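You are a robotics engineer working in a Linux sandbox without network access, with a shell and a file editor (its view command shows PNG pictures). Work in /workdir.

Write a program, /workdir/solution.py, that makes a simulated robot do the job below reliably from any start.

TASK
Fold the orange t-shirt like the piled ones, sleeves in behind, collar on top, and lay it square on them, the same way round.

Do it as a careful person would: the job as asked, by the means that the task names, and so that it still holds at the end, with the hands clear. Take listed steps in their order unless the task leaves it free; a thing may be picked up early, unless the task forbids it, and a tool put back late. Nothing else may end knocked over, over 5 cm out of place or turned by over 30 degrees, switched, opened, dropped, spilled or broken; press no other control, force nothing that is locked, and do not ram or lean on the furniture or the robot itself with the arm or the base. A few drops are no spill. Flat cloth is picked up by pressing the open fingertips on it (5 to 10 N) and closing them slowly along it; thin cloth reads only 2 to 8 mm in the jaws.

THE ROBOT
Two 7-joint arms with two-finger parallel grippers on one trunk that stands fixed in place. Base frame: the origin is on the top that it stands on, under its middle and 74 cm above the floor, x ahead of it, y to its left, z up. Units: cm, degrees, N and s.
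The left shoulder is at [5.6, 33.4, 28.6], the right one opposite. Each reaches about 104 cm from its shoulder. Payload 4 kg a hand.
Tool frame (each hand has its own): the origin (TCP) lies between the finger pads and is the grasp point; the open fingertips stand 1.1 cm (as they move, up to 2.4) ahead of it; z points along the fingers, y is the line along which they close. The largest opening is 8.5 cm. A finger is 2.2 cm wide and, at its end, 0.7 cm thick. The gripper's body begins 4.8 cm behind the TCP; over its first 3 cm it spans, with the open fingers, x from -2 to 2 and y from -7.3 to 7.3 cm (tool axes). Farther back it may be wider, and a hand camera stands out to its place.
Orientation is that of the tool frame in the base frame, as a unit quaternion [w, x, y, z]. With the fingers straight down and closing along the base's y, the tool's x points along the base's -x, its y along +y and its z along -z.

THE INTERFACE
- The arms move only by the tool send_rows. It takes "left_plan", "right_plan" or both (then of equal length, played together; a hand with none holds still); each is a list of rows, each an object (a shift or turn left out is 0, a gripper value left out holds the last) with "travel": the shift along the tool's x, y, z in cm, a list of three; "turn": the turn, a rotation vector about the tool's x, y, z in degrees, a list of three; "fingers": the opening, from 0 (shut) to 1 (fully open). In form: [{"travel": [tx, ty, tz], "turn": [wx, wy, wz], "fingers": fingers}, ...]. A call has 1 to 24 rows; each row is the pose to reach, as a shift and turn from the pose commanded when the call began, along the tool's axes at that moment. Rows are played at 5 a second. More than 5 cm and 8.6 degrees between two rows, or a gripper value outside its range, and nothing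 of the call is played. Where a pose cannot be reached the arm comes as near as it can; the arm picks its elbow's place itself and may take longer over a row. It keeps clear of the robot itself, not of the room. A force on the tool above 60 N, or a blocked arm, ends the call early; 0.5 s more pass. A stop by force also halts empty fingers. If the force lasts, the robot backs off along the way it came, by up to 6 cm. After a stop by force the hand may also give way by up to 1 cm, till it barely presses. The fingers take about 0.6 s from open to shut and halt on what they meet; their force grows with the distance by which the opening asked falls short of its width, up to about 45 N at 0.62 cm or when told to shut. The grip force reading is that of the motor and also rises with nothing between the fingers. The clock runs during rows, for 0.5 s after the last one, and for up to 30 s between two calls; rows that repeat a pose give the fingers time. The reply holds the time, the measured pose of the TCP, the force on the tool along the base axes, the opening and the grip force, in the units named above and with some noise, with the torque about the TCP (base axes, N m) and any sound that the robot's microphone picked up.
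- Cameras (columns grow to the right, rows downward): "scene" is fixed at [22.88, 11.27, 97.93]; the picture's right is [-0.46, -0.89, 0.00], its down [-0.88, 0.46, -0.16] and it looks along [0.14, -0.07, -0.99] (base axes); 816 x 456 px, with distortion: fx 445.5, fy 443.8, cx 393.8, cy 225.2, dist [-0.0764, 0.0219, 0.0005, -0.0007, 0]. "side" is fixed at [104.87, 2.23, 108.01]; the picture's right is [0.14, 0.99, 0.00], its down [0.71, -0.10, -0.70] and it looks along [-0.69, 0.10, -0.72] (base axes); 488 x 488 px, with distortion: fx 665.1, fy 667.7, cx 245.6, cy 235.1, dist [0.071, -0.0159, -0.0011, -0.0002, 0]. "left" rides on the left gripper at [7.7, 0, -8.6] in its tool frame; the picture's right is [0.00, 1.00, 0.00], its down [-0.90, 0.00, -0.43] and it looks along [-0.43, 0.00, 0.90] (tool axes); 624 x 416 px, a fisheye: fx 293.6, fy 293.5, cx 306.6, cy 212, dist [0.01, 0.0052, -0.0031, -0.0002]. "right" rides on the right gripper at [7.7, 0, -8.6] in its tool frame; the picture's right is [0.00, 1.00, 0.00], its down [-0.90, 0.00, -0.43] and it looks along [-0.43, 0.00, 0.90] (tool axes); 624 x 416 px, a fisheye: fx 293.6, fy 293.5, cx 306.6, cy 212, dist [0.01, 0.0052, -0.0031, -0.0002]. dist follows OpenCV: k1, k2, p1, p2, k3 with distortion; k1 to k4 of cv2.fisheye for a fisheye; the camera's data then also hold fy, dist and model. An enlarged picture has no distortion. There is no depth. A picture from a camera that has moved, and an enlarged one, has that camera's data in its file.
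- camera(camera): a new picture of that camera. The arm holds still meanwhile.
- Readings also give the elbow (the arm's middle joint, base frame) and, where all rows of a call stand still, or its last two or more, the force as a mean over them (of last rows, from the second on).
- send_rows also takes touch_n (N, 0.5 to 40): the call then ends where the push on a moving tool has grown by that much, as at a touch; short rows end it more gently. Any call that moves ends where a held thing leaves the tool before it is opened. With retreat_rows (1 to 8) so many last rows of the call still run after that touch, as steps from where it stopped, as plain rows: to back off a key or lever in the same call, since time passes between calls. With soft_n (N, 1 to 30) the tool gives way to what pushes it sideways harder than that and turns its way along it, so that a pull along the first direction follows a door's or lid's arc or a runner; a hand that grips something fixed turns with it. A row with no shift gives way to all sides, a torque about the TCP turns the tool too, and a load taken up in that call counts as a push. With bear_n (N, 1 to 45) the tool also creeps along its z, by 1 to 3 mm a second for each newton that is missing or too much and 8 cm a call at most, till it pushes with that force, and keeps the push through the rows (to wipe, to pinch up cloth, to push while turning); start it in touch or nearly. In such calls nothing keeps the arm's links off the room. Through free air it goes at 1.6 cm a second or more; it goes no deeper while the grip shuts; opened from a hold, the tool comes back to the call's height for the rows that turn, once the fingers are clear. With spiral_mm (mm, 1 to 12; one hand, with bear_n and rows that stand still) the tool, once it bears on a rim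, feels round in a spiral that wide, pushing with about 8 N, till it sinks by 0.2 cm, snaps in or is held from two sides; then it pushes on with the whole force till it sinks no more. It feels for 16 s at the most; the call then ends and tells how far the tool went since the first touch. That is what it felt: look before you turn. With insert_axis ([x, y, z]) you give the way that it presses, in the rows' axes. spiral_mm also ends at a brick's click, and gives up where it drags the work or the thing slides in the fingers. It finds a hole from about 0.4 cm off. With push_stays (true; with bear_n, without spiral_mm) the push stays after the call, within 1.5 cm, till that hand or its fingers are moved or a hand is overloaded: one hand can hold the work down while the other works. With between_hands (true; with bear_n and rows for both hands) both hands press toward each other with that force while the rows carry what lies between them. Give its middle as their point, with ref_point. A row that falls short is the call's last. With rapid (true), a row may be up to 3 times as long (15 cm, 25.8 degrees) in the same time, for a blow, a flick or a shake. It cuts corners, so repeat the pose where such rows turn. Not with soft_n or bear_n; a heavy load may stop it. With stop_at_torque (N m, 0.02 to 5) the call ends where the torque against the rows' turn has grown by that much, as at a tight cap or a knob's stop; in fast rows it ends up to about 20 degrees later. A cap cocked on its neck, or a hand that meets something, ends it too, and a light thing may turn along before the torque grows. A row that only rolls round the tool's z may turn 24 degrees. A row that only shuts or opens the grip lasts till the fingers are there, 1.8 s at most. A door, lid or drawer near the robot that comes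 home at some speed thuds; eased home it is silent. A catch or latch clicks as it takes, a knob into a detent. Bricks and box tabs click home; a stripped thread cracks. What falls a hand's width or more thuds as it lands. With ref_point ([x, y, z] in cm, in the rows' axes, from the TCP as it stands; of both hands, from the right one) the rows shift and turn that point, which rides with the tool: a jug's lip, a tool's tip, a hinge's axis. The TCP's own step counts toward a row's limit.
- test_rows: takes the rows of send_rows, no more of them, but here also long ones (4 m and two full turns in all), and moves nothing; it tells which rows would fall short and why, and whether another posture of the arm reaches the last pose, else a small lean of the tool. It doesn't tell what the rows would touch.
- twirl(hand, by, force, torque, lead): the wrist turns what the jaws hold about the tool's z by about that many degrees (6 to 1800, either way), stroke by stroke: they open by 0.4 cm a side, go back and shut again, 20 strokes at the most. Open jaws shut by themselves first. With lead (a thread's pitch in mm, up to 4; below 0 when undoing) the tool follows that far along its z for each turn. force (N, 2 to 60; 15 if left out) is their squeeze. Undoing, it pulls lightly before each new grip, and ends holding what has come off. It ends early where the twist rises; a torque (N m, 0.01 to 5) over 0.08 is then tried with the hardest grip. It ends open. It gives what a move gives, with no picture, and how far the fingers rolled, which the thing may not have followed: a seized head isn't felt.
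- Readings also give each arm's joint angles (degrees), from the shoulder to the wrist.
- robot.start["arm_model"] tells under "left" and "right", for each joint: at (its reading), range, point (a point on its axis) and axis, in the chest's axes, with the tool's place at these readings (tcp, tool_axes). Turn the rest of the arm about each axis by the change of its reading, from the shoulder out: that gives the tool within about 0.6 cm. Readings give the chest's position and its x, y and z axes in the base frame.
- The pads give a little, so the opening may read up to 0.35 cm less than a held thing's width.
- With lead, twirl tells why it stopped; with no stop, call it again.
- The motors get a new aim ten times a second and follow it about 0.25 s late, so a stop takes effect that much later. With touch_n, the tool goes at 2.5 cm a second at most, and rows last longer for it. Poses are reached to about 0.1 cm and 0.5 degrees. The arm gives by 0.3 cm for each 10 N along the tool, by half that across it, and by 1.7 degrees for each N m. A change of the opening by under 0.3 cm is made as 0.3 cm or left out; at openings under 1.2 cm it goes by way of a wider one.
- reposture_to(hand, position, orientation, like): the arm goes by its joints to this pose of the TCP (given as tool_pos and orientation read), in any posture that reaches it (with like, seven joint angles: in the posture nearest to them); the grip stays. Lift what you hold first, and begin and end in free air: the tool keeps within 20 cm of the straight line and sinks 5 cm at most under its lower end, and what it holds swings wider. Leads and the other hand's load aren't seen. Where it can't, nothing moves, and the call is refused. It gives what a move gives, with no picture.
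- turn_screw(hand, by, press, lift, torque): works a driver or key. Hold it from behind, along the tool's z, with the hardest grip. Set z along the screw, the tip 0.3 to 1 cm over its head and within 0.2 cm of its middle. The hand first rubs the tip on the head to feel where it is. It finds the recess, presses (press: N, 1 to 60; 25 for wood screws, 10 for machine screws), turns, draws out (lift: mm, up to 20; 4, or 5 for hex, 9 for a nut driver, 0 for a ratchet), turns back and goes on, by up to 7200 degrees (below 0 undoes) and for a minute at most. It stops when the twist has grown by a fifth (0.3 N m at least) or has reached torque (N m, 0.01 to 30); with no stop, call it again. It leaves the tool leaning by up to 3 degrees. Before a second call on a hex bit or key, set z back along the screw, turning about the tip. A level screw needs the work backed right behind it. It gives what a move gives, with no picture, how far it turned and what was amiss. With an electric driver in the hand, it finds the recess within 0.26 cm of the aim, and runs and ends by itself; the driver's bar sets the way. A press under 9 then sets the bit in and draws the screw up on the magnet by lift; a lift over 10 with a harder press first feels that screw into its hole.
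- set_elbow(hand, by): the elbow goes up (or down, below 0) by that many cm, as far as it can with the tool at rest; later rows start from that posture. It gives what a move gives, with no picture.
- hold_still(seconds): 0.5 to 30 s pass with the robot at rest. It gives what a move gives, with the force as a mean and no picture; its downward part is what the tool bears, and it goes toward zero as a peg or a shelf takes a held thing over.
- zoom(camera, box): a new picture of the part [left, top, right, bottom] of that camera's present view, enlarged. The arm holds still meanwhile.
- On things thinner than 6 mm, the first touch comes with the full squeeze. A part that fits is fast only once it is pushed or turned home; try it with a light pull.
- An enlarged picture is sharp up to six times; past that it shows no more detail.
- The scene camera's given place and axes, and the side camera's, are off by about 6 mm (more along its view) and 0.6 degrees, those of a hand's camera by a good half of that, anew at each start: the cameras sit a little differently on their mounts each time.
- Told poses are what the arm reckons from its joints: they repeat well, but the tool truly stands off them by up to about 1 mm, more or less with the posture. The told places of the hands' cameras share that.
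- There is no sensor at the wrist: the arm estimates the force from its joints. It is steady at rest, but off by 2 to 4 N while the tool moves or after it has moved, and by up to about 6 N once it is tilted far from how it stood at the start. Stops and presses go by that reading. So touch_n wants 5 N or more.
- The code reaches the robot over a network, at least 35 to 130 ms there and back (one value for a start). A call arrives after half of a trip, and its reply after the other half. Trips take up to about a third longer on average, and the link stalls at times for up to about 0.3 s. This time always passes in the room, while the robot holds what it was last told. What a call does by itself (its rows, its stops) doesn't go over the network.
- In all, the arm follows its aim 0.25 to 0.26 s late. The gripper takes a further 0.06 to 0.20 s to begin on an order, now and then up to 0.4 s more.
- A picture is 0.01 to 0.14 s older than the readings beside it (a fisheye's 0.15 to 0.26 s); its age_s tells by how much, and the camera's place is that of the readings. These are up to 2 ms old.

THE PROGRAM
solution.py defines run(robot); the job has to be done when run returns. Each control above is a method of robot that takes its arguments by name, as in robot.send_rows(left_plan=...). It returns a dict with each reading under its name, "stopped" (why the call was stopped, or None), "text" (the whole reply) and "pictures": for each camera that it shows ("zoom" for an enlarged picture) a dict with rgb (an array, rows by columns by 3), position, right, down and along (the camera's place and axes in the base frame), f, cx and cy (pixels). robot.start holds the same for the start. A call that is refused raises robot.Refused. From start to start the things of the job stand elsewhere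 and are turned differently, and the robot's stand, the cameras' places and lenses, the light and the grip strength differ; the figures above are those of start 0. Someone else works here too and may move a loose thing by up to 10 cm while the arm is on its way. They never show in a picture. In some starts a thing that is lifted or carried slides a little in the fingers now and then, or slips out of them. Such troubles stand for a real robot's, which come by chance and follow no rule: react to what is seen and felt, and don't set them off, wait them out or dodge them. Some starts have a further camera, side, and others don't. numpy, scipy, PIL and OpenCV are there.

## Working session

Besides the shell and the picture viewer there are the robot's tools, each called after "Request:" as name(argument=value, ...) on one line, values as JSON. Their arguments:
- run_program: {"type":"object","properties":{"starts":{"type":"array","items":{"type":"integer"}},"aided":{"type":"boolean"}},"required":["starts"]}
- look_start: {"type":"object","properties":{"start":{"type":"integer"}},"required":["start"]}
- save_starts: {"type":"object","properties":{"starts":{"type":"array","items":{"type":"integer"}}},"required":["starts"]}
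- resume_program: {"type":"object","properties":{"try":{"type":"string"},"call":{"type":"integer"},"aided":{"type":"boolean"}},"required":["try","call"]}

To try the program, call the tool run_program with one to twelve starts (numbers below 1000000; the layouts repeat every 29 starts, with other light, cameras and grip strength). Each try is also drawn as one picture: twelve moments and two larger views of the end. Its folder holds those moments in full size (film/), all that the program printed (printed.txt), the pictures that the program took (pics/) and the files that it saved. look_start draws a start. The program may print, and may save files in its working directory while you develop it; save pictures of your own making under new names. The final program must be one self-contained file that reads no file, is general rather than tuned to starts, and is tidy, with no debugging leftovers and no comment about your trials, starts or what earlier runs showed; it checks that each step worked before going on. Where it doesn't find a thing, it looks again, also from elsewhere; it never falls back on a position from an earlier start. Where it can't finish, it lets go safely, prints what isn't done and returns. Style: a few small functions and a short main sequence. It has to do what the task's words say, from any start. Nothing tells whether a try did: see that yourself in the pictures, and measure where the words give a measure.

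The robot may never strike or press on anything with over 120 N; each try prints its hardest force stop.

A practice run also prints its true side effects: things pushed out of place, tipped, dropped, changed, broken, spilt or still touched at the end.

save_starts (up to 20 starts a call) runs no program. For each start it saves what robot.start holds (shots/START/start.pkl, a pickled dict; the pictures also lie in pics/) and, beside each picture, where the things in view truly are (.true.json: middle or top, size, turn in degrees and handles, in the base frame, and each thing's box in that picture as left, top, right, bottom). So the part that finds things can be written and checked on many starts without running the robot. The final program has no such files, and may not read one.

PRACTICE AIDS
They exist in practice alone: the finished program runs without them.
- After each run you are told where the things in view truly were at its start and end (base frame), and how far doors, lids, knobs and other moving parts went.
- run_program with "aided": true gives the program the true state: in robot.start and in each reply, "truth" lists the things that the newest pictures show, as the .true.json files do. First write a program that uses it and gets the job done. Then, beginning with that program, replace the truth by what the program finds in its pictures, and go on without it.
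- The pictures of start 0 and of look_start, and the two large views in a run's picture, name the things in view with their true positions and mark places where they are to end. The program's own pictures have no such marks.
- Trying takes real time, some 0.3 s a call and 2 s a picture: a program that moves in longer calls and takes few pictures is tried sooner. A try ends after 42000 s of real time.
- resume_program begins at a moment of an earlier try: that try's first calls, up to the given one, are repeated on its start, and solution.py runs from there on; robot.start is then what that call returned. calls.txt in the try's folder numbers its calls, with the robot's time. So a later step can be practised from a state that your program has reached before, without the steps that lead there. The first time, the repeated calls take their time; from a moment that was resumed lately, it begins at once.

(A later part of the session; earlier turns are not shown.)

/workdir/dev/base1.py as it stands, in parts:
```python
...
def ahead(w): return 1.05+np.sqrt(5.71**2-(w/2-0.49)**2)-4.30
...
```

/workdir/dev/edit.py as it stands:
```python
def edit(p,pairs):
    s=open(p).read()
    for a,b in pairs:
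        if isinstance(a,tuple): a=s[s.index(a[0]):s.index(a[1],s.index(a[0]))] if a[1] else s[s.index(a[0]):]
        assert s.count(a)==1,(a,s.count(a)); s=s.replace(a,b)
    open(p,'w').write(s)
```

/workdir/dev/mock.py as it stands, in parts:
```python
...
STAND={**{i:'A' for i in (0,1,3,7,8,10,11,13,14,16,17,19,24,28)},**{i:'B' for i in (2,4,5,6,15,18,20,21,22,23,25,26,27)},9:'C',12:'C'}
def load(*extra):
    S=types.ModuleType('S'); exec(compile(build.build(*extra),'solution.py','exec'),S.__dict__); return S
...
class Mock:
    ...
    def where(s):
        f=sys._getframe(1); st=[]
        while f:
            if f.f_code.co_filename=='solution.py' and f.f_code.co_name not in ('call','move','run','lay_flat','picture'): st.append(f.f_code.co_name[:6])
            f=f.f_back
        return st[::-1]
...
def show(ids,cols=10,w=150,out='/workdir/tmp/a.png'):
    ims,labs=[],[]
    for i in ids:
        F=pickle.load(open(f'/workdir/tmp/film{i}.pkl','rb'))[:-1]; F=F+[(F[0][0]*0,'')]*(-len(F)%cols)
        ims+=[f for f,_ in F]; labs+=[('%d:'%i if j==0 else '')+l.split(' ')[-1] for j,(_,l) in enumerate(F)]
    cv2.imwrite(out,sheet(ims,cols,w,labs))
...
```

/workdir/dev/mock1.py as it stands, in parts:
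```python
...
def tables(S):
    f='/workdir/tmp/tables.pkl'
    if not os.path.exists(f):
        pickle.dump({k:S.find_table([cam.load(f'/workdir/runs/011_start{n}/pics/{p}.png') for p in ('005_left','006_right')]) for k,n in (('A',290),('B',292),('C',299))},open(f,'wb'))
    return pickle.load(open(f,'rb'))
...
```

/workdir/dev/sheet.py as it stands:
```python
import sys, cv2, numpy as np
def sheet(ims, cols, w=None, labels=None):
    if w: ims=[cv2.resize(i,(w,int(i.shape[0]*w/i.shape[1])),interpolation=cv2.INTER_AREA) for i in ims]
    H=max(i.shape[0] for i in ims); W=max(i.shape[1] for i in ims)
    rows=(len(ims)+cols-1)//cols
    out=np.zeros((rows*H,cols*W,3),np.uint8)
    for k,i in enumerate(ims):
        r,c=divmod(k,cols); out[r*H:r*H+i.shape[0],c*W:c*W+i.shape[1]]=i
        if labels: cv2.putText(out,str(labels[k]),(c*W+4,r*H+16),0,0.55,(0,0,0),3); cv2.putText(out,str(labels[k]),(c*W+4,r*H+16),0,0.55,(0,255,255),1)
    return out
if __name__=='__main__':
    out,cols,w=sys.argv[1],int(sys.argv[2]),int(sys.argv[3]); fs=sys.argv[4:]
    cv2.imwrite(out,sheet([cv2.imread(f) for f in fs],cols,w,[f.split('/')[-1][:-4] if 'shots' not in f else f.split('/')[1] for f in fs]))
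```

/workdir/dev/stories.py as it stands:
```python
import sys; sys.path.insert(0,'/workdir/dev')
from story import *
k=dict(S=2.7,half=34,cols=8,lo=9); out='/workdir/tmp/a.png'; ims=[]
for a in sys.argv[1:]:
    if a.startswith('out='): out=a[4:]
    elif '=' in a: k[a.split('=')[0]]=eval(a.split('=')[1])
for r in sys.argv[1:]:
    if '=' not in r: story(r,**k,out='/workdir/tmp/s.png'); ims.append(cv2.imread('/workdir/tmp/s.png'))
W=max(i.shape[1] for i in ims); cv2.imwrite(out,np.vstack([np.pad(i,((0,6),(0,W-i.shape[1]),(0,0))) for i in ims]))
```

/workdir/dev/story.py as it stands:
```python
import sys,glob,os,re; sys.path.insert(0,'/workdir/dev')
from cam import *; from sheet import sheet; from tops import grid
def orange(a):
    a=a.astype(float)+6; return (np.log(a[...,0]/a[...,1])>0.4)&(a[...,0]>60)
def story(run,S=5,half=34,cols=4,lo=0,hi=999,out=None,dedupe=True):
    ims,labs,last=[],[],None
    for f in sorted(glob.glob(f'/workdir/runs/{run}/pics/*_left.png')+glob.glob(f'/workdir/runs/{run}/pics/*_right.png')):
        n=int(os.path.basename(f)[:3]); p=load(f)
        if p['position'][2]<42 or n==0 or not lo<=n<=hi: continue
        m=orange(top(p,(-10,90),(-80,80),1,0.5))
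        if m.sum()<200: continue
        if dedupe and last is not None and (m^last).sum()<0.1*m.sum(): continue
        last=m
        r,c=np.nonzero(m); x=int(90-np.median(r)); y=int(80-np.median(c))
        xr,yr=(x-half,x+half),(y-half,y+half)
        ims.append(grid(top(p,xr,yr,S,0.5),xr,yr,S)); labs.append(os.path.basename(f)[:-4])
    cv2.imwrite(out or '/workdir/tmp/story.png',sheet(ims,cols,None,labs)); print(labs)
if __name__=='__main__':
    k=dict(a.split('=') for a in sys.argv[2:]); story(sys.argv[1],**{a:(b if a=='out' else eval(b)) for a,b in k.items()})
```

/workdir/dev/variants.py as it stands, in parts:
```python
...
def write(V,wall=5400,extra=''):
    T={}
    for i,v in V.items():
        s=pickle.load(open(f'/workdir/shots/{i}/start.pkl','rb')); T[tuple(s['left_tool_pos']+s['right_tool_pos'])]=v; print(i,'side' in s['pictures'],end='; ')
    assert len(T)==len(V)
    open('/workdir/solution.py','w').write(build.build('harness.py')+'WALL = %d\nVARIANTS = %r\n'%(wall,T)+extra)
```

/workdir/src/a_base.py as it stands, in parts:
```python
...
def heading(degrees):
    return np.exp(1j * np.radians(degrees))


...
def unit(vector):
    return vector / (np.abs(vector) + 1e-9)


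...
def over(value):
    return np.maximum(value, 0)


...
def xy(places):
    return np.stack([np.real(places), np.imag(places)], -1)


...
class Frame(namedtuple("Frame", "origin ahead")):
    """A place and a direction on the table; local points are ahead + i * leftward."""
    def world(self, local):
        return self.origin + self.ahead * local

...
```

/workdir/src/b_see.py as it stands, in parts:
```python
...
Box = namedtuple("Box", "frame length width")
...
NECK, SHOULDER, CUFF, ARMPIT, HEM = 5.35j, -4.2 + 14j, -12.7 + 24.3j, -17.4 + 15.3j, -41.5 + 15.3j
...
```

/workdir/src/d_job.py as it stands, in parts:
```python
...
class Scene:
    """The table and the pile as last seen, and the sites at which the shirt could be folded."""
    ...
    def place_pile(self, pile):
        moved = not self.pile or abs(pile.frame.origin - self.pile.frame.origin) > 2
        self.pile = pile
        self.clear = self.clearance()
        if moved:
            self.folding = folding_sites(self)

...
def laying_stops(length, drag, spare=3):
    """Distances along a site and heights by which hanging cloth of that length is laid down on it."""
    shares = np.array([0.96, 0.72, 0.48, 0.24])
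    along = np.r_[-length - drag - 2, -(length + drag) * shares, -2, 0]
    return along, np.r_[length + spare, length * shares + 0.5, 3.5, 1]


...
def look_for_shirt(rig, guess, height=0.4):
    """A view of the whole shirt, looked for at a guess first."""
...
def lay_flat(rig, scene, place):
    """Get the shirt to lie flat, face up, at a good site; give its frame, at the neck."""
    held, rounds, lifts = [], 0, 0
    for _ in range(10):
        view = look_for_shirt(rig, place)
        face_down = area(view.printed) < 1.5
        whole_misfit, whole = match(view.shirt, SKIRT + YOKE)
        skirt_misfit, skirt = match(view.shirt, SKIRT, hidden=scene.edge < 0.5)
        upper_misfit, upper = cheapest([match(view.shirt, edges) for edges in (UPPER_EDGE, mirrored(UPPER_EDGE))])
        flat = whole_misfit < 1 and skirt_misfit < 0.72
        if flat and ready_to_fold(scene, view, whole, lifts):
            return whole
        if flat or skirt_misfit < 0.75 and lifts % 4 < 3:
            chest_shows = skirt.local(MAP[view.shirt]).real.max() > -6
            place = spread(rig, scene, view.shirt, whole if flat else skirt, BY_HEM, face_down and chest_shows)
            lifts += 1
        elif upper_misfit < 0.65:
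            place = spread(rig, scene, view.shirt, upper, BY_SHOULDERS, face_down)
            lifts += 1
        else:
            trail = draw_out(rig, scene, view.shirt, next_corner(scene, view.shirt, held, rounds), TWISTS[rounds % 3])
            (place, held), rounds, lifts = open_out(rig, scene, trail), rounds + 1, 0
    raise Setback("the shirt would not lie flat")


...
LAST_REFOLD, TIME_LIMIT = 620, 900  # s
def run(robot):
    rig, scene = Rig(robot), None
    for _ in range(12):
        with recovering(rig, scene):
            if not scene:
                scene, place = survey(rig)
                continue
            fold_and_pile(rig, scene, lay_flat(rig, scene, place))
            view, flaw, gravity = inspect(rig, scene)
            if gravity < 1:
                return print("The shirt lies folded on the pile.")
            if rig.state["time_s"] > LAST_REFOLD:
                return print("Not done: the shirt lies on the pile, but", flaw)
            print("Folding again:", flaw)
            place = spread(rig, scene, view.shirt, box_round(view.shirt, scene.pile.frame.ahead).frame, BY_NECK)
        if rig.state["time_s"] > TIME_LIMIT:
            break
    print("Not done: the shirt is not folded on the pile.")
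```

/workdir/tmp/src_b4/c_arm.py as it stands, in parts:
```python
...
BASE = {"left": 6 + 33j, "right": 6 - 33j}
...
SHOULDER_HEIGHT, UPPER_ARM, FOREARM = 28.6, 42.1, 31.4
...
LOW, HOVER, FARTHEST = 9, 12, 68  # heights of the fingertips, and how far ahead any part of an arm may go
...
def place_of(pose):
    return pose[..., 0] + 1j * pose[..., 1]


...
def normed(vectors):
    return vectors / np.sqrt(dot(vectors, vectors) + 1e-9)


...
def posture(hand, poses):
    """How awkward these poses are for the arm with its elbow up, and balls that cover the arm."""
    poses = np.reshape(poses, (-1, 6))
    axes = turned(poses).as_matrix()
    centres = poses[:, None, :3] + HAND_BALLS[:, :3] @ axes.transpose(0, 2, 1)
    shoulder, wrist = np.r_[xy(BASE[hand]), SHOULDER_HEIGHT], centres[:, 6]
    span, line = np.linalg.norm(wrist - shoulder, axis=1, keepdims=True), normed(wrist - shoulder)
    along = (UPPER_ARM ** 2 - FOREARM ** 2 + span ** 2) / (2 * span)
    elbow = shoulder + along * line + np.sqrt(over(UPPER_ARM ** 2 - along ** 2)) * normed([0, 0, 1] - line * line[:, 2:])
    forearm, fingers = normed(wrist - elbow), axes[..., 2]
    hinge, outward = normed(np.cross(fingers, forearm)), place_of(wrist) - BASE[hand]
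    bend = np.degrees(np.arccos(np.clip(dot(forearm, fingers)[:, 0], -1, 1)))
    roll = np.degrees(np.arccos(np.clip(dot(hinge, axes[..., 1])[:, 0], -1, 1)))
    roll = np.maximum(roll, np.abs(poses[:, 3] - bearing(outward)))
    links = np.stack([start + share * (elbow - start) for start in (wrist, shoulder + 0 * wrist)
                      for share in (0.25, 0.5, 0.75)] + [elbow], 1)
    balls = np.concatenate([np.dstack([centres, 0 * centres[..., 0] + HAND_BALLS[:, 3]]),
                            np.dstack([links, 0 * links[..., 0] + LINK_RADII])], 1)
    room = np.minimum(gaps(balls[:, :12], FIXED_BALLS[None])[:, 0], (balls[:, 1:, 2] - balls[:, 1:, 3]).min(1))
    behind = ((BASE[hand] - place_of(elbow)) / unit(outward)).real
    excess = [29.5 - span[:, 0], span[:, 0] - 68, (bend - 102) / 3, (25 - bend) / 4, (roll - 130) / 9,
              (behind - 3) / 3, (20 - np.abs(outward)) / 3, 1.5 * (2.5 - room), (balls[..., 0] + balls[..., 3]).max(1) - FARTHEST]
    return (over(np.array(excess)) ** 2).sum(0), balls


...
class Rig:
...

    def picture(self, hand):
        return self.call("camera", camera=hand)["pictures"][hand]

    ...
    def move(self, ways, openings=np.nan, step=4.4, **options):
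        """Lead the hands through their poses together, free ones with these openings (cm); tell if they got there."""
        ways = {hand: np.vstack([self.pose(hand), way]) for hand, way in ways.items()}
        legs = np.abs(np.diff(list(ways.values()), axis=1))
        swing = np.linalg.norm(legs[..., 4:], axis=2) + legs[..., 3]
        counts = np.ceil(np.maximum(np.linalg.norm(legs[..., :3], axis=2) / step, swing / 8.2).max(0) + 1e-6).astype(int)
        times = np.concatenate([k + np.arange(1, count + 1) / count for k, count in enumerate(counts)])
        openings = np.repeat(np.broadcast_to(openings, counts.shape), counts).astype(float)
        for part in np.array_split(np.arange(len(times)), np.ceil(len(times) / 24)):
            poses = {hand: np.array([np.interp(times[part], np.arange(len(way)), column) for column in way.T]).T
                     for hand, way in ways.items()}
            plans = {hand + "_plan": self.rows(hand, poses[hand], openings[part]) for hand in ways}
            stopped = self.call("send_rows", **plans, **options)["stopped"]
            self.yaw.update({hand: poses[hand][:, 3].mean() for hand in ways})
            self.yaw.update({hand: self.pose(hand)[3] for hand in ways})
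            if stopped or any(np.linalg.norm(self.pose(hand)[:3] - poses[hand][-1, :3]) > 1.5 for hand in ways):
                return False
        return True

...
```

```bash
cd /workdir; python3 dev/stories.py 016_start17 016_start13 016_start26; grep -n "site\|folding" runs/016_start17/log.txt | head -20; grep -n "def folding_sites" -A22 tmp/src_b4/d_job.py
```

```text
['011_left', '029_left', '052_left', '071_right', '076_left', '094_left', '116_left', '134_left', '151_left', '173_left']
['012_right', '030_left', '052_left', '071_left', '090_left', '106_left', '125_left', '143_left', '163_left']
['011_right', '029_right', '057_right', '079_right', '104_right', '122_right', '128_left', '152_left']
9:   folding min 16.7
16:   site 7.9 (17.5,-12.5) -150
17:   site 5.8 (27.5,-17.5) -80
33:   site 12.4 (25.0,32.5) 140
34:   site 28.5 (52.5,17.5) -30
57:   site 56.1 (22.5,-15.5) -90
58:   site 80.9 (19.5,-18.2) -110
148:def folding_sites(scene):
149-    """A column of good sites to fold the shirt at, and their costs."""
150-    sites, left = scene.sites(), 7j * np.sign(scene.pile.frame.ahead.real)
151-    guesses = tucking_cost(scene, sites) + scene.effort(sites.world(WAIST + left), sites.world(WAIST - left))
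152-    shortlist = [site for _, site in itertools.islice(promising(sites, guesses, 5), 70)]
153-    return Frame(*np.transpose(shortlist)[..., None]), np.array([folding_cost(scene, site) for site in shortlist])
154-
155-
156-# ---------------------------------------------------------------- looking
157-
158-def look_pose(hand, place, height=46):
159-    outward = unit(place - BASE[hand])
160-    distance = np.clip(abs(place - BASE[hand]), 20, 60)
161-    lean = np.clip(distance - 27, 0, 12)
162-    return make_pose(BASE[hand] + (distance + 7 - lean) * outward, height, bearing(outward), lean * outward)
163-
164-
165-def look_at(rig, place, height=46):
166-    """A picture of a place from the nearer free hand."""
167-    hand, *others = sorted(set(HANDS) - rig.holding, key=lambda hand: abs(place - BASE[hand]))
168-    goals = {hand: look_pose(hand, place, height), **{other: rest_pose(other) for other in others}}
169-    rig.travel(goals, 8.5)
170-    rig.unwind(33)
```

View /workdir/tmp/a.png

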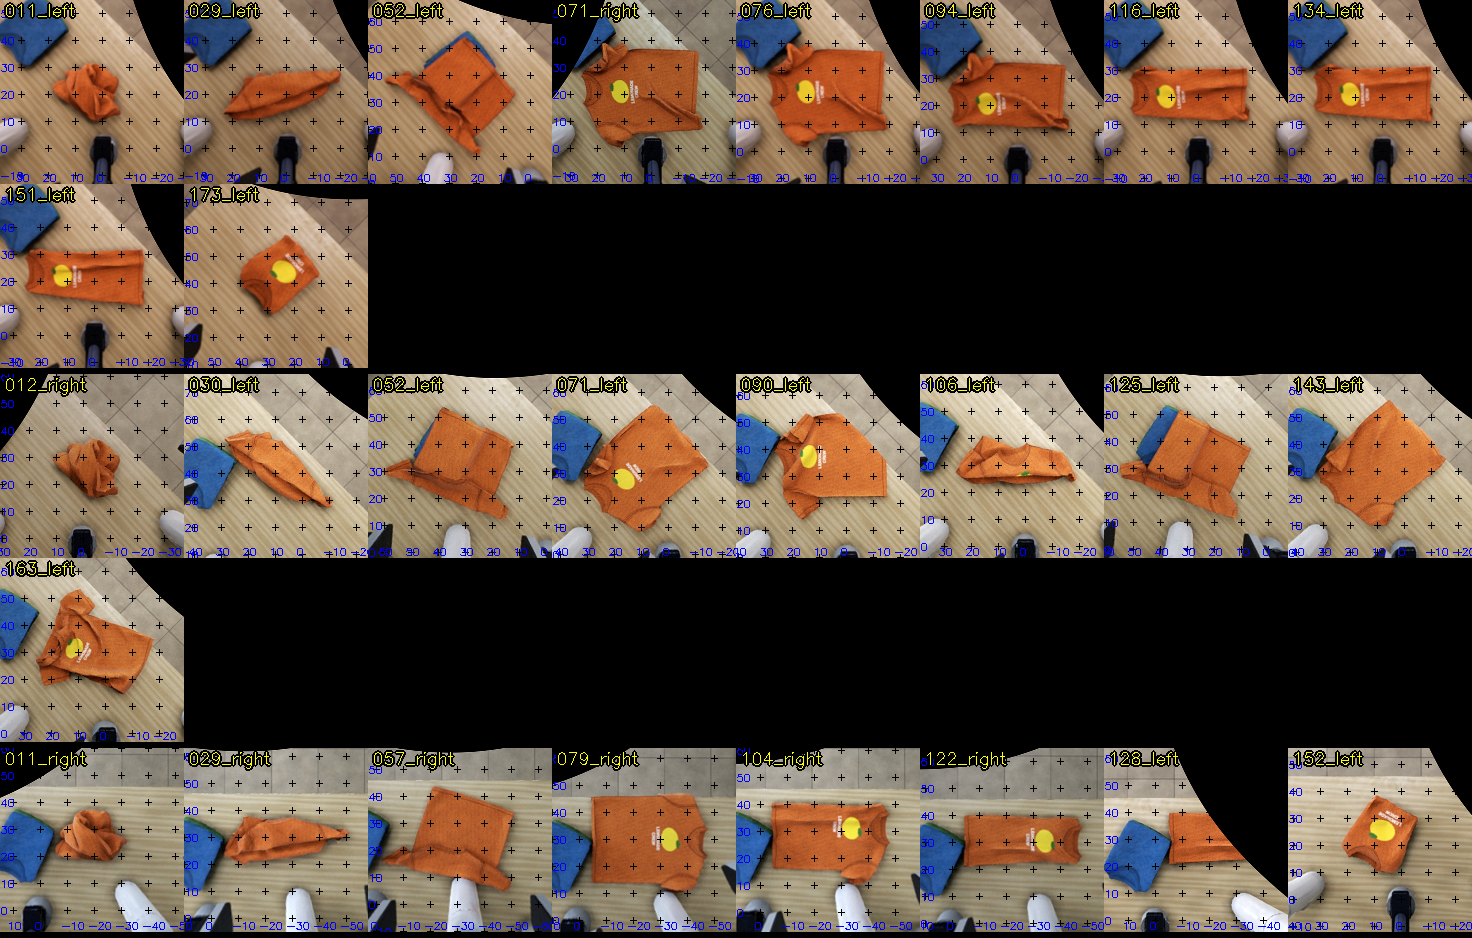

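```bash
cd /workdir; cat tmp/m2.py | head -30; cat > tmp/n1.py <<'E'
import sys,pickle,json; sys.path.insert(0,'/workdir/dev')
import mock,numpy as np,cv2
from mock import STAND
from sheet import sheet
from multiprocessing import Pool
S=mock.load(); T=pickle.load(open('/workdir/tmp/tables.pkl','rb'))
def scene(i):
    tr=json.load(open(f'/workdir/shots/{i}/pics/000_scene.true.json'))['things']; b=[t for t in tr if 'blue' in t['name']][0]
    S.find_table=lambda p:T[STAND[i]]; sc=S.Scene([]); sc.place_pile(S.Box(S.Frame(complex(*b['centre'][:2]),S.heading(b['yaw']+90)),21.7,17.8)); sc.heap=complex(*tr[0]['centre'][:2]); return sc
def px(z): return np.rint(S.xy(np.asarray(z)-S.MAP_CORNER)[...,::-1]*4).astype(np.int32)
OUT=np.array([5.35j,-4.2+14j,-12.7+24.3j,-18.6+20.3j,-17.4+15.3j,-41.5+15.3j]); OUT=np.r_[OUT,np.conj(OUT[::-1]),-1.7]
def base(sc):
    im=np.where((sc.edge>0)[...,None],np.uint8([170,200,220]),np.uint8([120,120,120])); im[sc.clear<0]=(170,100,50); im=im.copy()
    p=sc.pile.frame; cv2.line(im,px(p.origin),px(p.world(10)),(255,255,255),2); cv2.circle(im,px(sc.heap),40,(0,100,255),1); return im
def fin(im): return im[:400,80:700][::-1,::-1].copy()
def job(i):
    sc=scene(i); im=base(sc); F,c=sc.folding
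    for k,col in zip(np.argsort(c)[:3],((0,0,255),(0,160,0),(255,0,255))):
        f=S.Frame(F.origin[k,0],F.ahead[k,0]); cv2.polylines(im,[px(f.world(OUT))],True,col,2)
    return fin(im),'%d %s'%(i,np.sort(c)[:3].round())
if __name__=='__main__':
    ids=[int(a) for a in sys.argv[1:]]
    with Pool(2) as p: R=p.map(job,ids)
    cv2.imwrite('/workdir/tmp/a.png',sheet([r[0] for r in R],4,440,[r[1] for r in R]))
E
python3 tmp/n1.py 0 1 3 7 8 10 11 13 14 16 17 19 24 28 9 12
```

```text
import sys,pickle,json,time; sys.path.insert(0,'/workdir/dev')
import mock,numpy as np; from mock import *
S=mock.load(); T=pickle.load(open('/workdir/tmp/tables.pkl','rb'))
def scene(i):
    b=[t for t in json.load(open(f'/workdir/shots/{i}/pics/000_scene.true.json'))['things'] if 'blue' in t['name']][0]
    S.find_table=lambda p:T[STAND[i]]; sc=S.Scene([]); sc.place_pile(S.Box(S.Frame(complex(*b['centre'][:2]),heading(b['yaw']+90)),22,18)); return sc
def pair(c,ang,z,pitches=(-50,-36,-24,-12,0,12,24,36,50),rolls=range(-40,61,10),half=6,flip=None):
    "best cost of hands at c +- half*i*heading(ang), left hand on +"
    out=[]
    for h,sg in zip(HANDS,(1,-1)):
        r=sg*1j*heading(ang); P_=[]; 
        for f in (0,180):
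            y=S.bearing(r)+f; y-=360*round((y-S.bearing(c+half*r-S.BASE[h]))/360)
            P_+=[S.make_pose(c+half*r,z,y,-r*(ro+1j*p)) for ro in rolls for p in pitches]
        P_=np.array(P_); k,B=S.posture(h,P_); k=k+(P_[:,4]**2+P_[:,5]**2)/2400; out.append((k,B,P_))
    C=out[0][0][:,None]+out[1][0]+S.over(4-S.gaps(out[0][1],out[1][1]))**2; i,j=np.unravel_index(C.argmin(),C.shape); return C[i,j],out[0][2][i],out[1][2][j]
if __name__=='__main__':
  for i in sorted(range(29),key=STAND.get):
    p=scene(i).pile.frame; a=S.bearing(p.ahead); a=S.wrap(2*a)/2
    R=[pair(p.world(x),a,z) for x,z in ((12.5,26),(8.5,26),(1,16),(-10.3,6.6))]
    print(i,STAND[i],np.round(p.origin),round(S.bearing(p.ahead)),' | '.join('%.0f %s %s'%(c,l[4:].round().astype(int),r[4:].round().astype(int)) for c,l,r in R))
```

View /workdir/tmp/a.png

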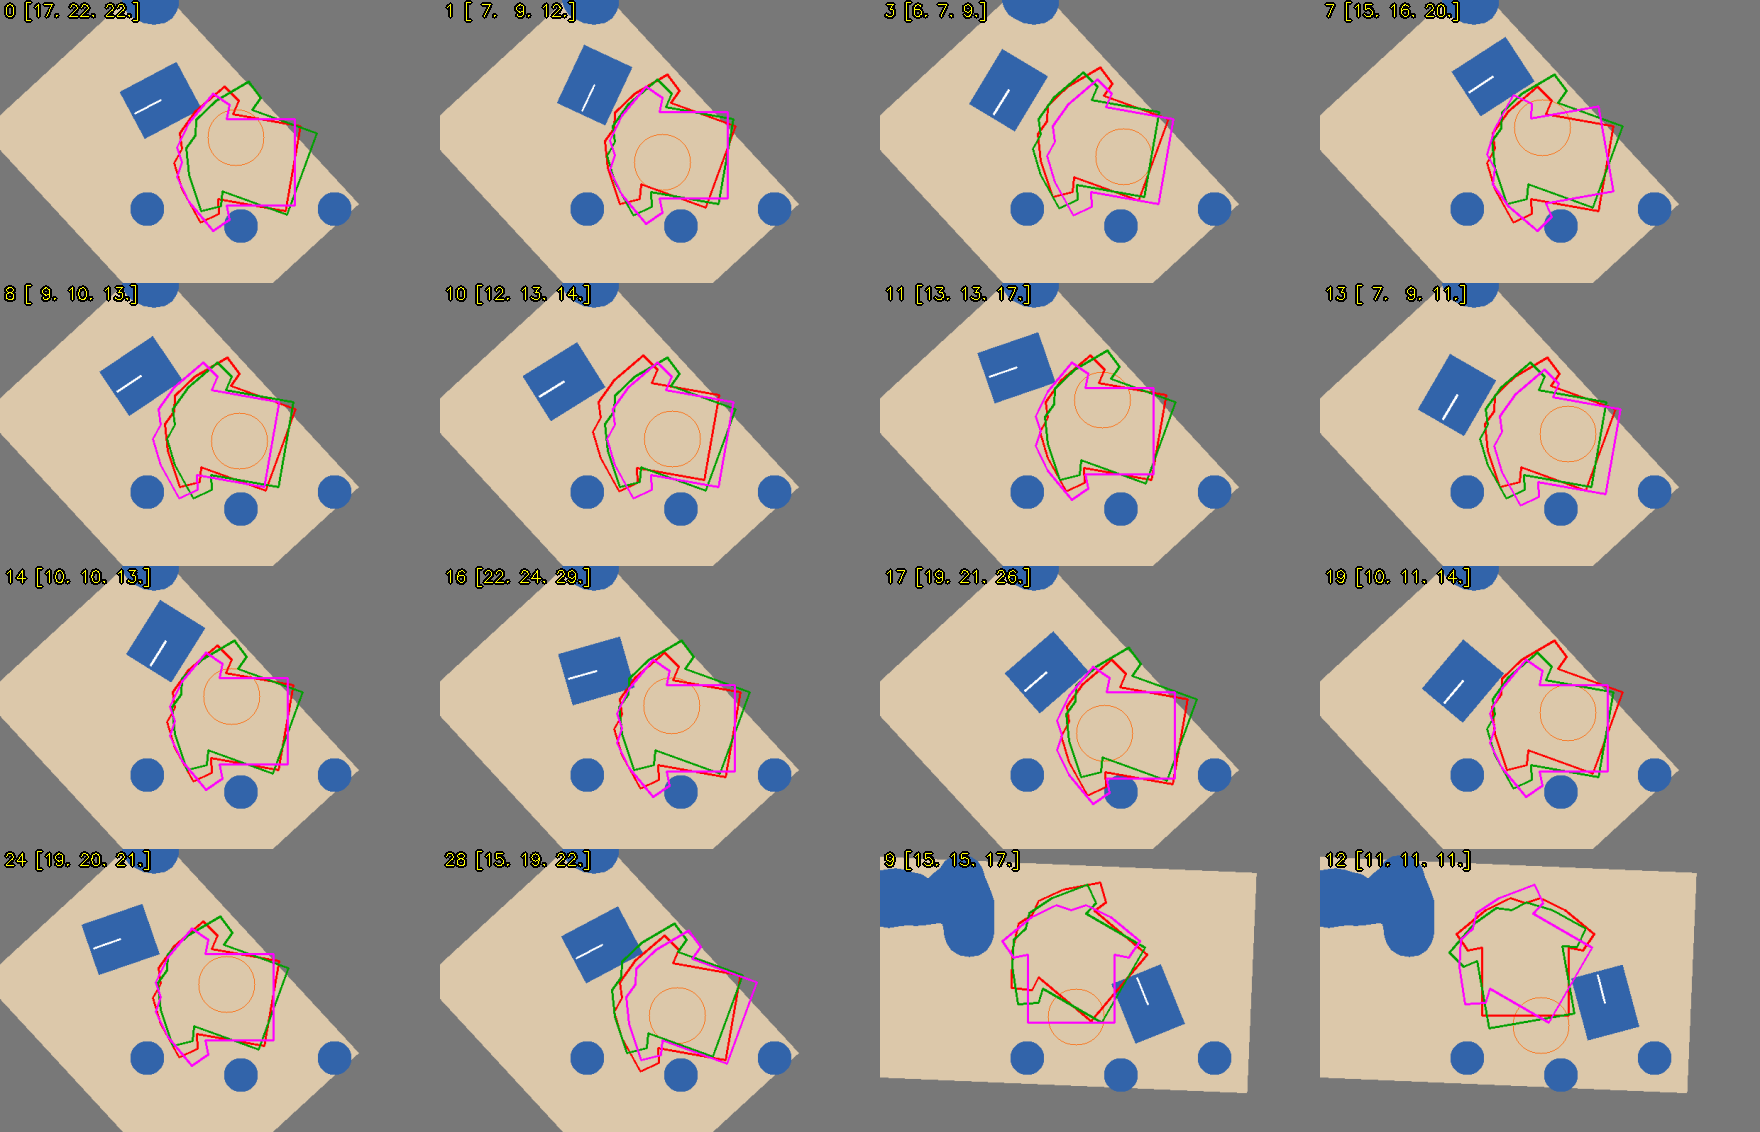

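```bash
cd /workdir; cat dev/edit.py; awk 'length>120{print FILENAME": "FNR": "$0}' src/*.py; sed -n 345,358p src/d_job.py | head -3; grep -n "NEAR_INSET, FAR" -A12 src/d_job.py
```

```text
def edit(p,pairs):
    s=open(p).read()
    for a,b in pairs:
        if isinstance(a,tuple): a=s[s.index(a[0]):s.index(a[1],s.index(a[0]))] if a[1] else s[s.index(a[0]):]
        assert s.count(a)==1,(a,s.count(a)); s=s.replace(a,b)
    open(p,'w').write(s)
src/c_arm.py: 63:     elbow = shoulder + along * line + np.sqrt(over(UPPER_ARM ** 2 - along ** 2)) * normed([0, 0, 1] - line * line[:, 2:])
src/c_arm.py: 76:               (behind - 3) / 3, (20 - np.abs(outward)) / 3, 1.5 * (2.5 - room), (balls[..., 0] + balls[..., 3]).max(1) - FARTHEST]
src/c_arm.py: 93:         self.costs = strain.reshape(self.leans.shape) + np.abs(self.leans) ** 2 / np.where(low, 900, 2400) + surcharge / len(way)
src/c_arm.py: 186:         return np.array(self.state[hand + "_tool_pos"]), Rotation.from_quat(np.roll(self.state[hand + "_orientation"], -1))
src/c_arm.py: 207:         """Settle an arm whose elbow has swung out by more than that or whose wrist has flipped, lest a joint run out."""
src/c_arm.py: 228:         counts = np.ceil(np.maximum(np.linalg.norm(legs[..., :3], axis=2) / step, swing / 8.2).max(0) + 1e-6).astype(int)
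src/d_job.py: 11: BODY = np.r_[NECK, -NECK, np.add.outer(np.linspace(SHOULDER.real, HEM.real, 6), np.linspace(-1j, 1j, 4) * HEM.imag).flat]
src/d_job.py: 431:     sites, stops = Frame(flats.world(grip.along), end * flats.ahead), laying_stops(abs(from_middle) - HEM.real / 2, 3, 5)

        carrying = reach_cost(hand, stop_places) + scene.straying(stop_places, stops[1][::2])
        results.append(choose_site(sites, costs + carrying.sum(1) + reach_cost(hand, hold.origin), planner))
308:NEAR_INSET, FAR_INSET = 2, 5  # how far inside its ends the trailed shirt is held
309-TWISTS = (50, -40, 140)  # how far the hanging shirt is turned before it is trailed, round by round
310-Grip = namedtuple("Grip", "along across inset")  # where two hands hold the flat shirt, and how far inside its edge
311-BY_HEM, BY_SHOULDERS, BY_NECK = Grip(-38, 13.3, 3), Grip(-6.7, 12.5, 3), Grip(-2.7, 5.8, 2.5)
312-
313-
314-def outermost(scene, shirt, score):
315-    """The frame at the point of the outline with the best score, among those that fingers can be set on."""
316-    ring = outline(shirt)
317-    hindrance = 4 * over(1 - lookup(scene.edge, ring)) + 2 * over(1.5 - lookup(scene.clear, ring))
318-    return corner_at(shirt, ring[np.argmax(score(ring) - hindrance)])
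319-
320-
```

```bash
cd /workdir; cat > tmp/e.py <<'E'
import sys; sys.path.insert(0,'/workdir/dev'); from edit import edit
edit('/workdir/src/c_arm.py',[
('''    elbow = shoulder + along * line + np.sqrt(over(UPPER_ARM ** 2 - along ** 2)) * normed([0, 0, 1] - line * line[:, 2:])
''','''    upward = normed([0, 0, 1] - line * line[:, 2:])
    elbow = shoulder + along * line + np.sqrt(over(UPPER_ARM ** 2 - along ** 2)) * upward
'''),
('''    behind = ((BASE[hand] - place_of(elbow)) / unit(outward)).real
''','''    behind, ahead = ((BASE[hand] - place_of(elbow)) / unit(outward)).real, (balls[..., 0] + balls[..., 3]).max(1)
'''),
('(balls[..., 0] + balls[..., 3]).max(1) - FARTHEST]','ahead - FARTHEST]'),
('''        self.costs = strain.reshape(self.leans.shape) + np.abs(self.leans) ** 2 / np.where(low, 900, 2400) + surcharge / len(way)
''','''        self.costs = strain.reshape(self.leans.shape) + np.abs(self.leans) ** 2 / np.where(low, 900, 2400)
        self.costs += surcharge / len(way)
'''),
('''        return np.array(self.state[hand + "_tool_pos"]), Rotation.from_quat(np.roll(self.state[hand + "_orientation"], -1))
''','''        position, orientation = self.state[hand + "_tool_pos"], self.state[hand + "_orientation"]
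        return np.array(position), Rotation.from_quat(np.roll(orientation, -1))
'''),
('Settle an arm whose elbow has swung out by more than that or whose wrist has flipped, lest a joint run out.','Settle an arm whose elbow has swung out further than that or whose wrist has flipped.'),
('''        swing = np.linalg.norm(legs[..., 4:], axis=2) + legs[..., 3]
        counts = np.ceil(np.maximum(np.linalg.norm(legs[..., :3], axis=2) / step, swing / 8.2).max(0) + 1e-6).astype(int)
''','''        length, swing = np.linalg.norm(legs[..., :3], axis=2), np.linalg.norm(legs[..., 4:], axis=2) + legs[..., 3]
        counts = np.ceil(np.maximum(length / step, swing / 8.2).max(0) + 1e-6).astype(int)
'''),
('''    def picture(self, hand):''','''    def time(self):
        return self.state["time_s"]

    def picture(self, hand):'''),
])
edit('/workdir/src/d_job.py',[
('''BODY = np.r_[NECK, -NECK, np.add.outer(np.linspace(SHOULDER.real, HEM.real, 6), np.linspace(-1j, 1j, 4) * HEM.imag).flat]
''','''BODY = np.r_[NECK, -NECK,
             np.add.outer(np.linspace(SHOULDER.real, HEM.real, 6), np.linspace(-1j, 1j, 4) * HEM.imag).flat]
'''),
('''    sites, stops = Frame(flats.world(grip.along), end * flats.ahead), laying_stops(abs(from_middle) - HEM.real / 2, 3, 5)
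''','''    sites = Frame(flats.world(grip.along), end * flats.ahead)
    stops = laying_stops(abs(from_middle) - HEM.real / 2, 3, 5)
'''),
('''    for _ in range(10):
        view = look_for_shirt(rig, place)''','''    while rig.time() < TIME_LIMIT:
        view = look_for_shirt(rig, place)'''),
('if rig.state["time_s"] > LAST_REFOLD','if rig.time() > LAST_REFOLD'),
('if rig.state["time_s"] > TIME_LIMIT','if rig.time() > TIME_LIMIT'),
('for _ in range(12):\n        with rec','for _ in range(20):\n        with rec'),
])
E
python3 tmp/e.py; cat > tmp/v.py <<'E'
import sys; sys.path.insert(0,'/workdir/dev'); from variants import write
write({int(a):{} for a in sys.argv[2:]},int(sys.argv[1]))
E
python3 dev/mock.py 16 15 extra="('harness.py',)" TMAX=300; python3 tmp/v.py 5000 0 13 16 19 15 23; rm -rf tmp/src_b5; cp -r src tmp/src_b5
```

```text
16 A BAD z-1.0 L20.2 W46.5 s12.8 e[-28.6,25.9,27.3,0.3] top0.30 t300 act157 cpu14 wall57 |draw_o 5/1 |open_o 19/0 ~lunwi-35 ~runwi-113 |spread 54/0 |spread 69/1 ~lunwi46 |spread 74/1 ~lunwi-33 |spread 80/4 ~runwi40 |spread 70/4 |spread 74/1 |spread 83/5 ~lunwi-44 ~runwi49 |draw_o 6/1 <TMAX> 
      e:look_a/travel/_logge=116#39r s:_g/carry/_logge=28#150r[5,4,9,41,-28,-23] p:_g/carry/_logge=1#150r
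15 B BAD z-1.8 L46.9 W48.0 s13.8 e[-6.0,30.0,42.0,-12.9] top0.45 t300 act128 cpu14 wall81 |draw_o 2/1 |open_o 14/0 |spread 81/12 ~runwi55 ~runwi-67 ~lunwi40 |spread 71/9 ~runwi-63 ~runwi38 |tuck 2/0 |tuck 0/0 ~lunwi-43 |pile_u 0/18 ~runwi47 <Folding again: its edges are off those of the pile> |spread 61/2 ~lunwi33 |spread 100/23 ~runwi-62 |tuck 2/0 ~runwi57 <TMAX> 
      s:_g/carry/_logge=20#160r[14,-19,46,-10,-9,5] e:_g/carry/_logge=81#50r p:_g/carry/_logge=4#68r l:_g/carry/_logge=0#68r6 s:pile_u/pinch/_logge=9#119r[24,-24,2,19,-9,-3] s:pinch/press_/_logge=17#122r[24,-24,0,19,-9,-3]
0 True; 13 True; 16 True; 19 True; 15 True; 23 True; 
```

```bash
cd /workdir; python3 -c "import sys; sys.path.insert(0,'dev'); import mock; mock.show([16,15],10,170)"
```

```text
(no output)
```

View /workdir/tmp/a.png

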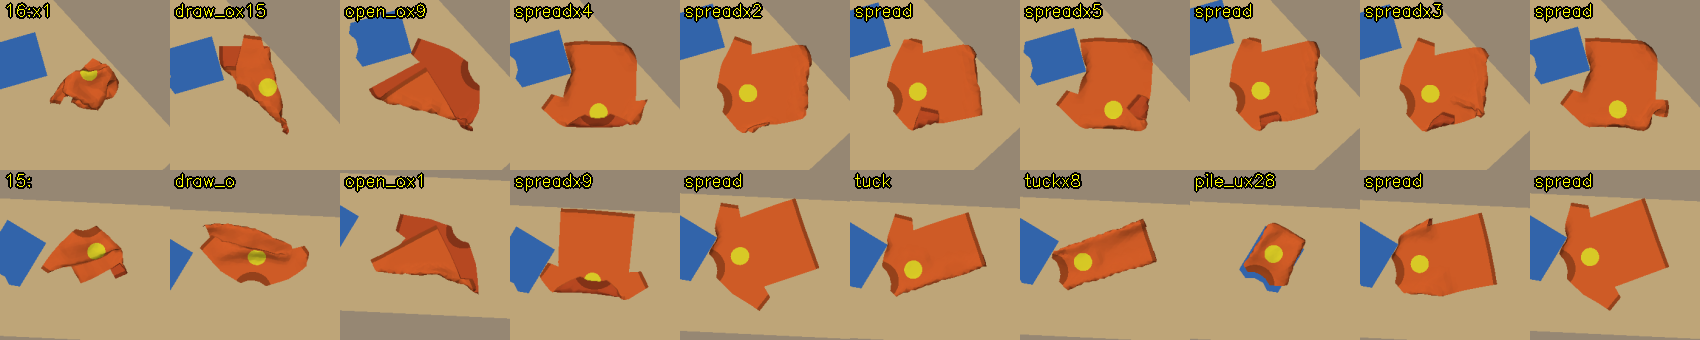

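Request:
run_program(starts=[0,13,16,19,15,23], aided=true)

```text
start 0: the program ran to its end; ended at 368 s after 197 calls; force stops 0; side effects: none; picture: runs/017_start0/film.png
truly, at the start (base frame, cm): orange t-shirt middle [31.3, 1.7, 2.6], its own corners (two of the hem, then the upper outer ends) [[31.2, 3.6, 0.1], [27.4, -2.0, 0.1], [25.1, -5.5, 0.5], [35.2, 10.8, 0.1]], the middle of its top edge [21.0, -3.3, 0.1], 24% lying open; folded blue t-shirt middle [44.4, 28.3, 3.1], turned 28.0 degrees; folded green t-shirt middle [45.3, 28.5, 1.0], turned 26.0 degrees
truly, at the end (base frame, cm): orange t-shirt middle [21.4, 3.8, 0.5], its own corners (two of the hem, then the upper outer ends) [[6.5, -19.2, 0.2], [35.7, -17.0, -0.6], [39.0, 17.2, 1.4], [5.4, 12.2, 0.3]], the middle of its top edge [21.3, 22.9, 0.2], 91% lying open
Setback: the fingers caught no cloth
Setback: the fingers caught no cloth
Setback: the fingers caught no cloth
Setback: the fingers caught no cloth
Setback: the fingers caught no cloth
Setback: the fingers caught no cloth
Setback: the fingers caught no cloth
Setback: the fingers caught no cloth
Setback: the fingers caught no cloth
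Setback: the fingers caught no cloth
Setback: the fingers caught no cloth
wall

start 13: the program ran to its end; ended at 278 s after 149 calls; force stops 0; side effects: none; picture: runs/017_start13/film.png
truly, at the start (base frame, cm): orange t-shirt middle [26.4, -2.6, 2.6], its own corners (two of the hem, then the upper outer ends) [[26.1, -0.7, 0.1], [22.9, -6.6, 0.1], [20.9, -10.3, 0.5], [29.3, 6.9, 0.1]], the middle of its top edge [16.5, -8.5, 0.1], 24% lying open; folded blue t-shirt middle [40.3, 36.6, 3.1], turned 60.0 degrees; folded green t-shirt middle [40.3, 36.9, 1.0], turned 57.0 degrees
truly, at the end (base frame, cm): orange t-shirt middle [43.1, 36.3, 6.0], its own corners (two of the hem, then the upper outer ends) [[34.2, 35.4, 6.9], [38.1, 42.6, 5.2], [37.9, 36.4, 5.5], [38.5, 37.7, 4.8]], the middle of its top edge [34.5, 43.7, 4.3], 28% lying open
The shirt lies folded on the pile.

start 16: the program ran to its end; ended at 306 s after 157 calls; force stops 0; side effects: lemon tee is still touched; picture: runs/017_start16/film.png
truly, at the start (base frame, cm): orange t-shirt middle [30.5, 3.2, 2.6], its own corners (two of the hem, then the upper outer ends) [[29.0, 4.4, 0.1], [30.1, -2.2, 0.1], [30.9, -6.3, 0.5], [26.9, 12.4, 0.1]], the middle of its top edge [26.4, -7.6, 0.1], 24% lying open; folded blue t-shirt middle [42.8, 29.8, 3.1], turned 16.0 degrees; folded green t-shirt middle [43.4, 29.4, 1.0], turned 14.0 degrees
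truly, at the end (base frame, cm): orange t-shirt middle [28.1, 13.9, 1.5], its own corners (two of the hem, then the upper outer ends) [[40.9, 15.0, 2.5], [43.8, 12.5, 0.2], [35.6, 6.9, 0.1], [24.6, 18.0, 0.1]], the middle of its top edge [22.6, 7.1, 0.2], 50% lying open; folded blue t-shirt middle [42.9, 30.5, 3.1], turned 20.0 degrees; folded green t-shirt middle [45.7, 30.9, 1.0], turned 19.0 degrees
Setback: the shirt is not in the fingers
Setback: the fingers caught no cloth
wall

start 19: the program ran to its end; ended at 218 s after 123 calls; force stops 0; side effects: none; picture: runs/017_start19/film.png
truly, at the start (base frame, cm): orange t-shirt middle [27.9, -2.4, 2.6], its own corners (two of the hem, then the upper outer ends) [[26.9, -0.8, 0.1], [25.9, -7.4, 0.1], [25.4, -11.6, 0.5], [27.4, 7.5, 0.1]], the middle of its top edge [20.7, -11.4, 0.1], 24% lying open; folded blue t-shirt middle [39.2, 34.5, 3.1], turned 50.0 degrees; folded green t-shirt middle [39.5, 35.0, 1.0], turned 48.0 degrees
truly, at the end (base frame, cm): orange t-shirt middle [41.1, 33.2, 5.8], its own corners (two of the hem, then the upper outer ends) [[32.5, 35.5, 5.1], [37.5, 43.6, 5.3], [35.5, 36.3, 5.6], [40.4, 35.6, 5.9]], the middle of its top edge [33.9, 42.1, 4.3], 29% lying open
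The shirt lies folded on the pile.

start 15: the program ran to its end; ended at 553 s after 245 calls; force stops 0; side effects: lemon tee on the floor; picture: runs/017_start15/film.png
truly, at the start (base frame, cm): orange t-shirt middle [28.1, -13.1, 2.6], its own corners (two of the hem, then the upper outer ends) [[26.6, -11.9, 0.1], [28.3, -18.4, 0.1], [29.5, -22.5, 0.5], [23.7, -4.2, 0.1]], the middle of its top edge [25.1, -24.1, 0.1], 24% lying open; folded blue t-shirt middle [29.7, 12.2, 3.1], turned 59.0 degrees; folded green t-shirt middle [30.5, 12.4, 1.0], turned 56.0 degrees
truly, at the end (base frame, cm): orange t-shirt middle [50.9, -27.4, -72.0], its own corners (two of the hem, then the upper outer ends) [[51.7, -11.4, -73.8], [45.1, -28.4, -73.8], [49.4, -35.2, -73.9], [54.8, -11.3, -73.9]], the middle of its top edge [55.1, -21.0, -73.9], 26% lying open
Setback: the shirt is not in the fingers
Setback: the shirt is not in the fingers
Setback: the shirt is nowhere to be seen
Setback: the shirt is nowhere to be seen
Setback: the shirt is nowhere to be seen
Setback: the shirt is nowhere to be seen
Setback: the shirt is nowhere to be seen
Setback: the shirt is nowhere to be seen
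Setback: the shirt is nowhere to be seen
wall

start 23: the program ran to its end; ended at 288 s after 146 calls; force stops 0; side effects: none; picture: runs/017_start23/film.png
truly, at the start (base frame, cm): orange t-shirt middle [33.9, -16.0, 2.6], its own corners (two of the hem, then the upper outer ends) [[32.2, -15.0, 0.1], [34.6, -21.3, 0.1], [36.2, -25.2, 0.5], [28.6, -7.6, 0.1]], the middle of its top edge [32.0, -27.3, 0.1], 24% lying open; folded blue t-shirt middle [23.1, 11.6, 3.1], turned 61.0 degrees; folded green t-shirt middle [23.8, 11.8, 1.0], turned 59.0 degrees
truly, at the end (base frame, cm): orange t-shirt middle [24.7, 9.8, 5.9], its own corners (two of the hem, then the upper outer ends) [[17.7, 9.6, 4.9], [19.8, 18.8, 5.3], [18.3, 10.1, 6.8], [21.8, 11.5, 5.6]], the middle of its top edge [14.6, 15.6, 4.3], 29% lying open
The shirt lies folded on the pile.
```

```bash
cd /workdir; python3 dev/stories.py 017_start0 017_start16 017_start15; cat dev/lg.py
```

```text
['011_left', '029_right', '050_left', '070_right', '186_left', '214_right']
['011_left', '029_left', '050_left', '071_left', '088_left', '118_left', '135_left', '153_left', '169_left']
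['011_right', '029_right', '049_right', '052_right', '070_right', '086_right', '089_right', '105_right', '124_right']
import sys,re
run=sys.argv[1]; pat=sys.argv[2] if len(sys.argv)>2 else ''; fl=sys.argv[3] if len(sys.argv)>3 else ''
on=False
for l in open(f'/workdir/runs/{run}/log.txt'):
    l=l.rstrip()
    if re.match(r'\d+ t',l): on=bool(re.search(pat,' '.join(l.split()[:4])))
    if not on: continue
    if ' TRUTH' in l and 't' not in fl: continue
    if l.startswith('   ALL') and 'a' not in fl: continue
    if 'q' not in fl: l=re.sub(r' q\[[^]]*\]','',l)
    if 'f' not in fl: l=re.sub(r' F\[[^]]*\]| ff\d+','',l)
    l=re.sub(r'!! stopped in row (\d+) \((\w)\w* hand\): (TOUCH|the force on the tool changed).*',r'TOUCH',l)
    print(l[:1500 if 'a' in fl else 330])
```

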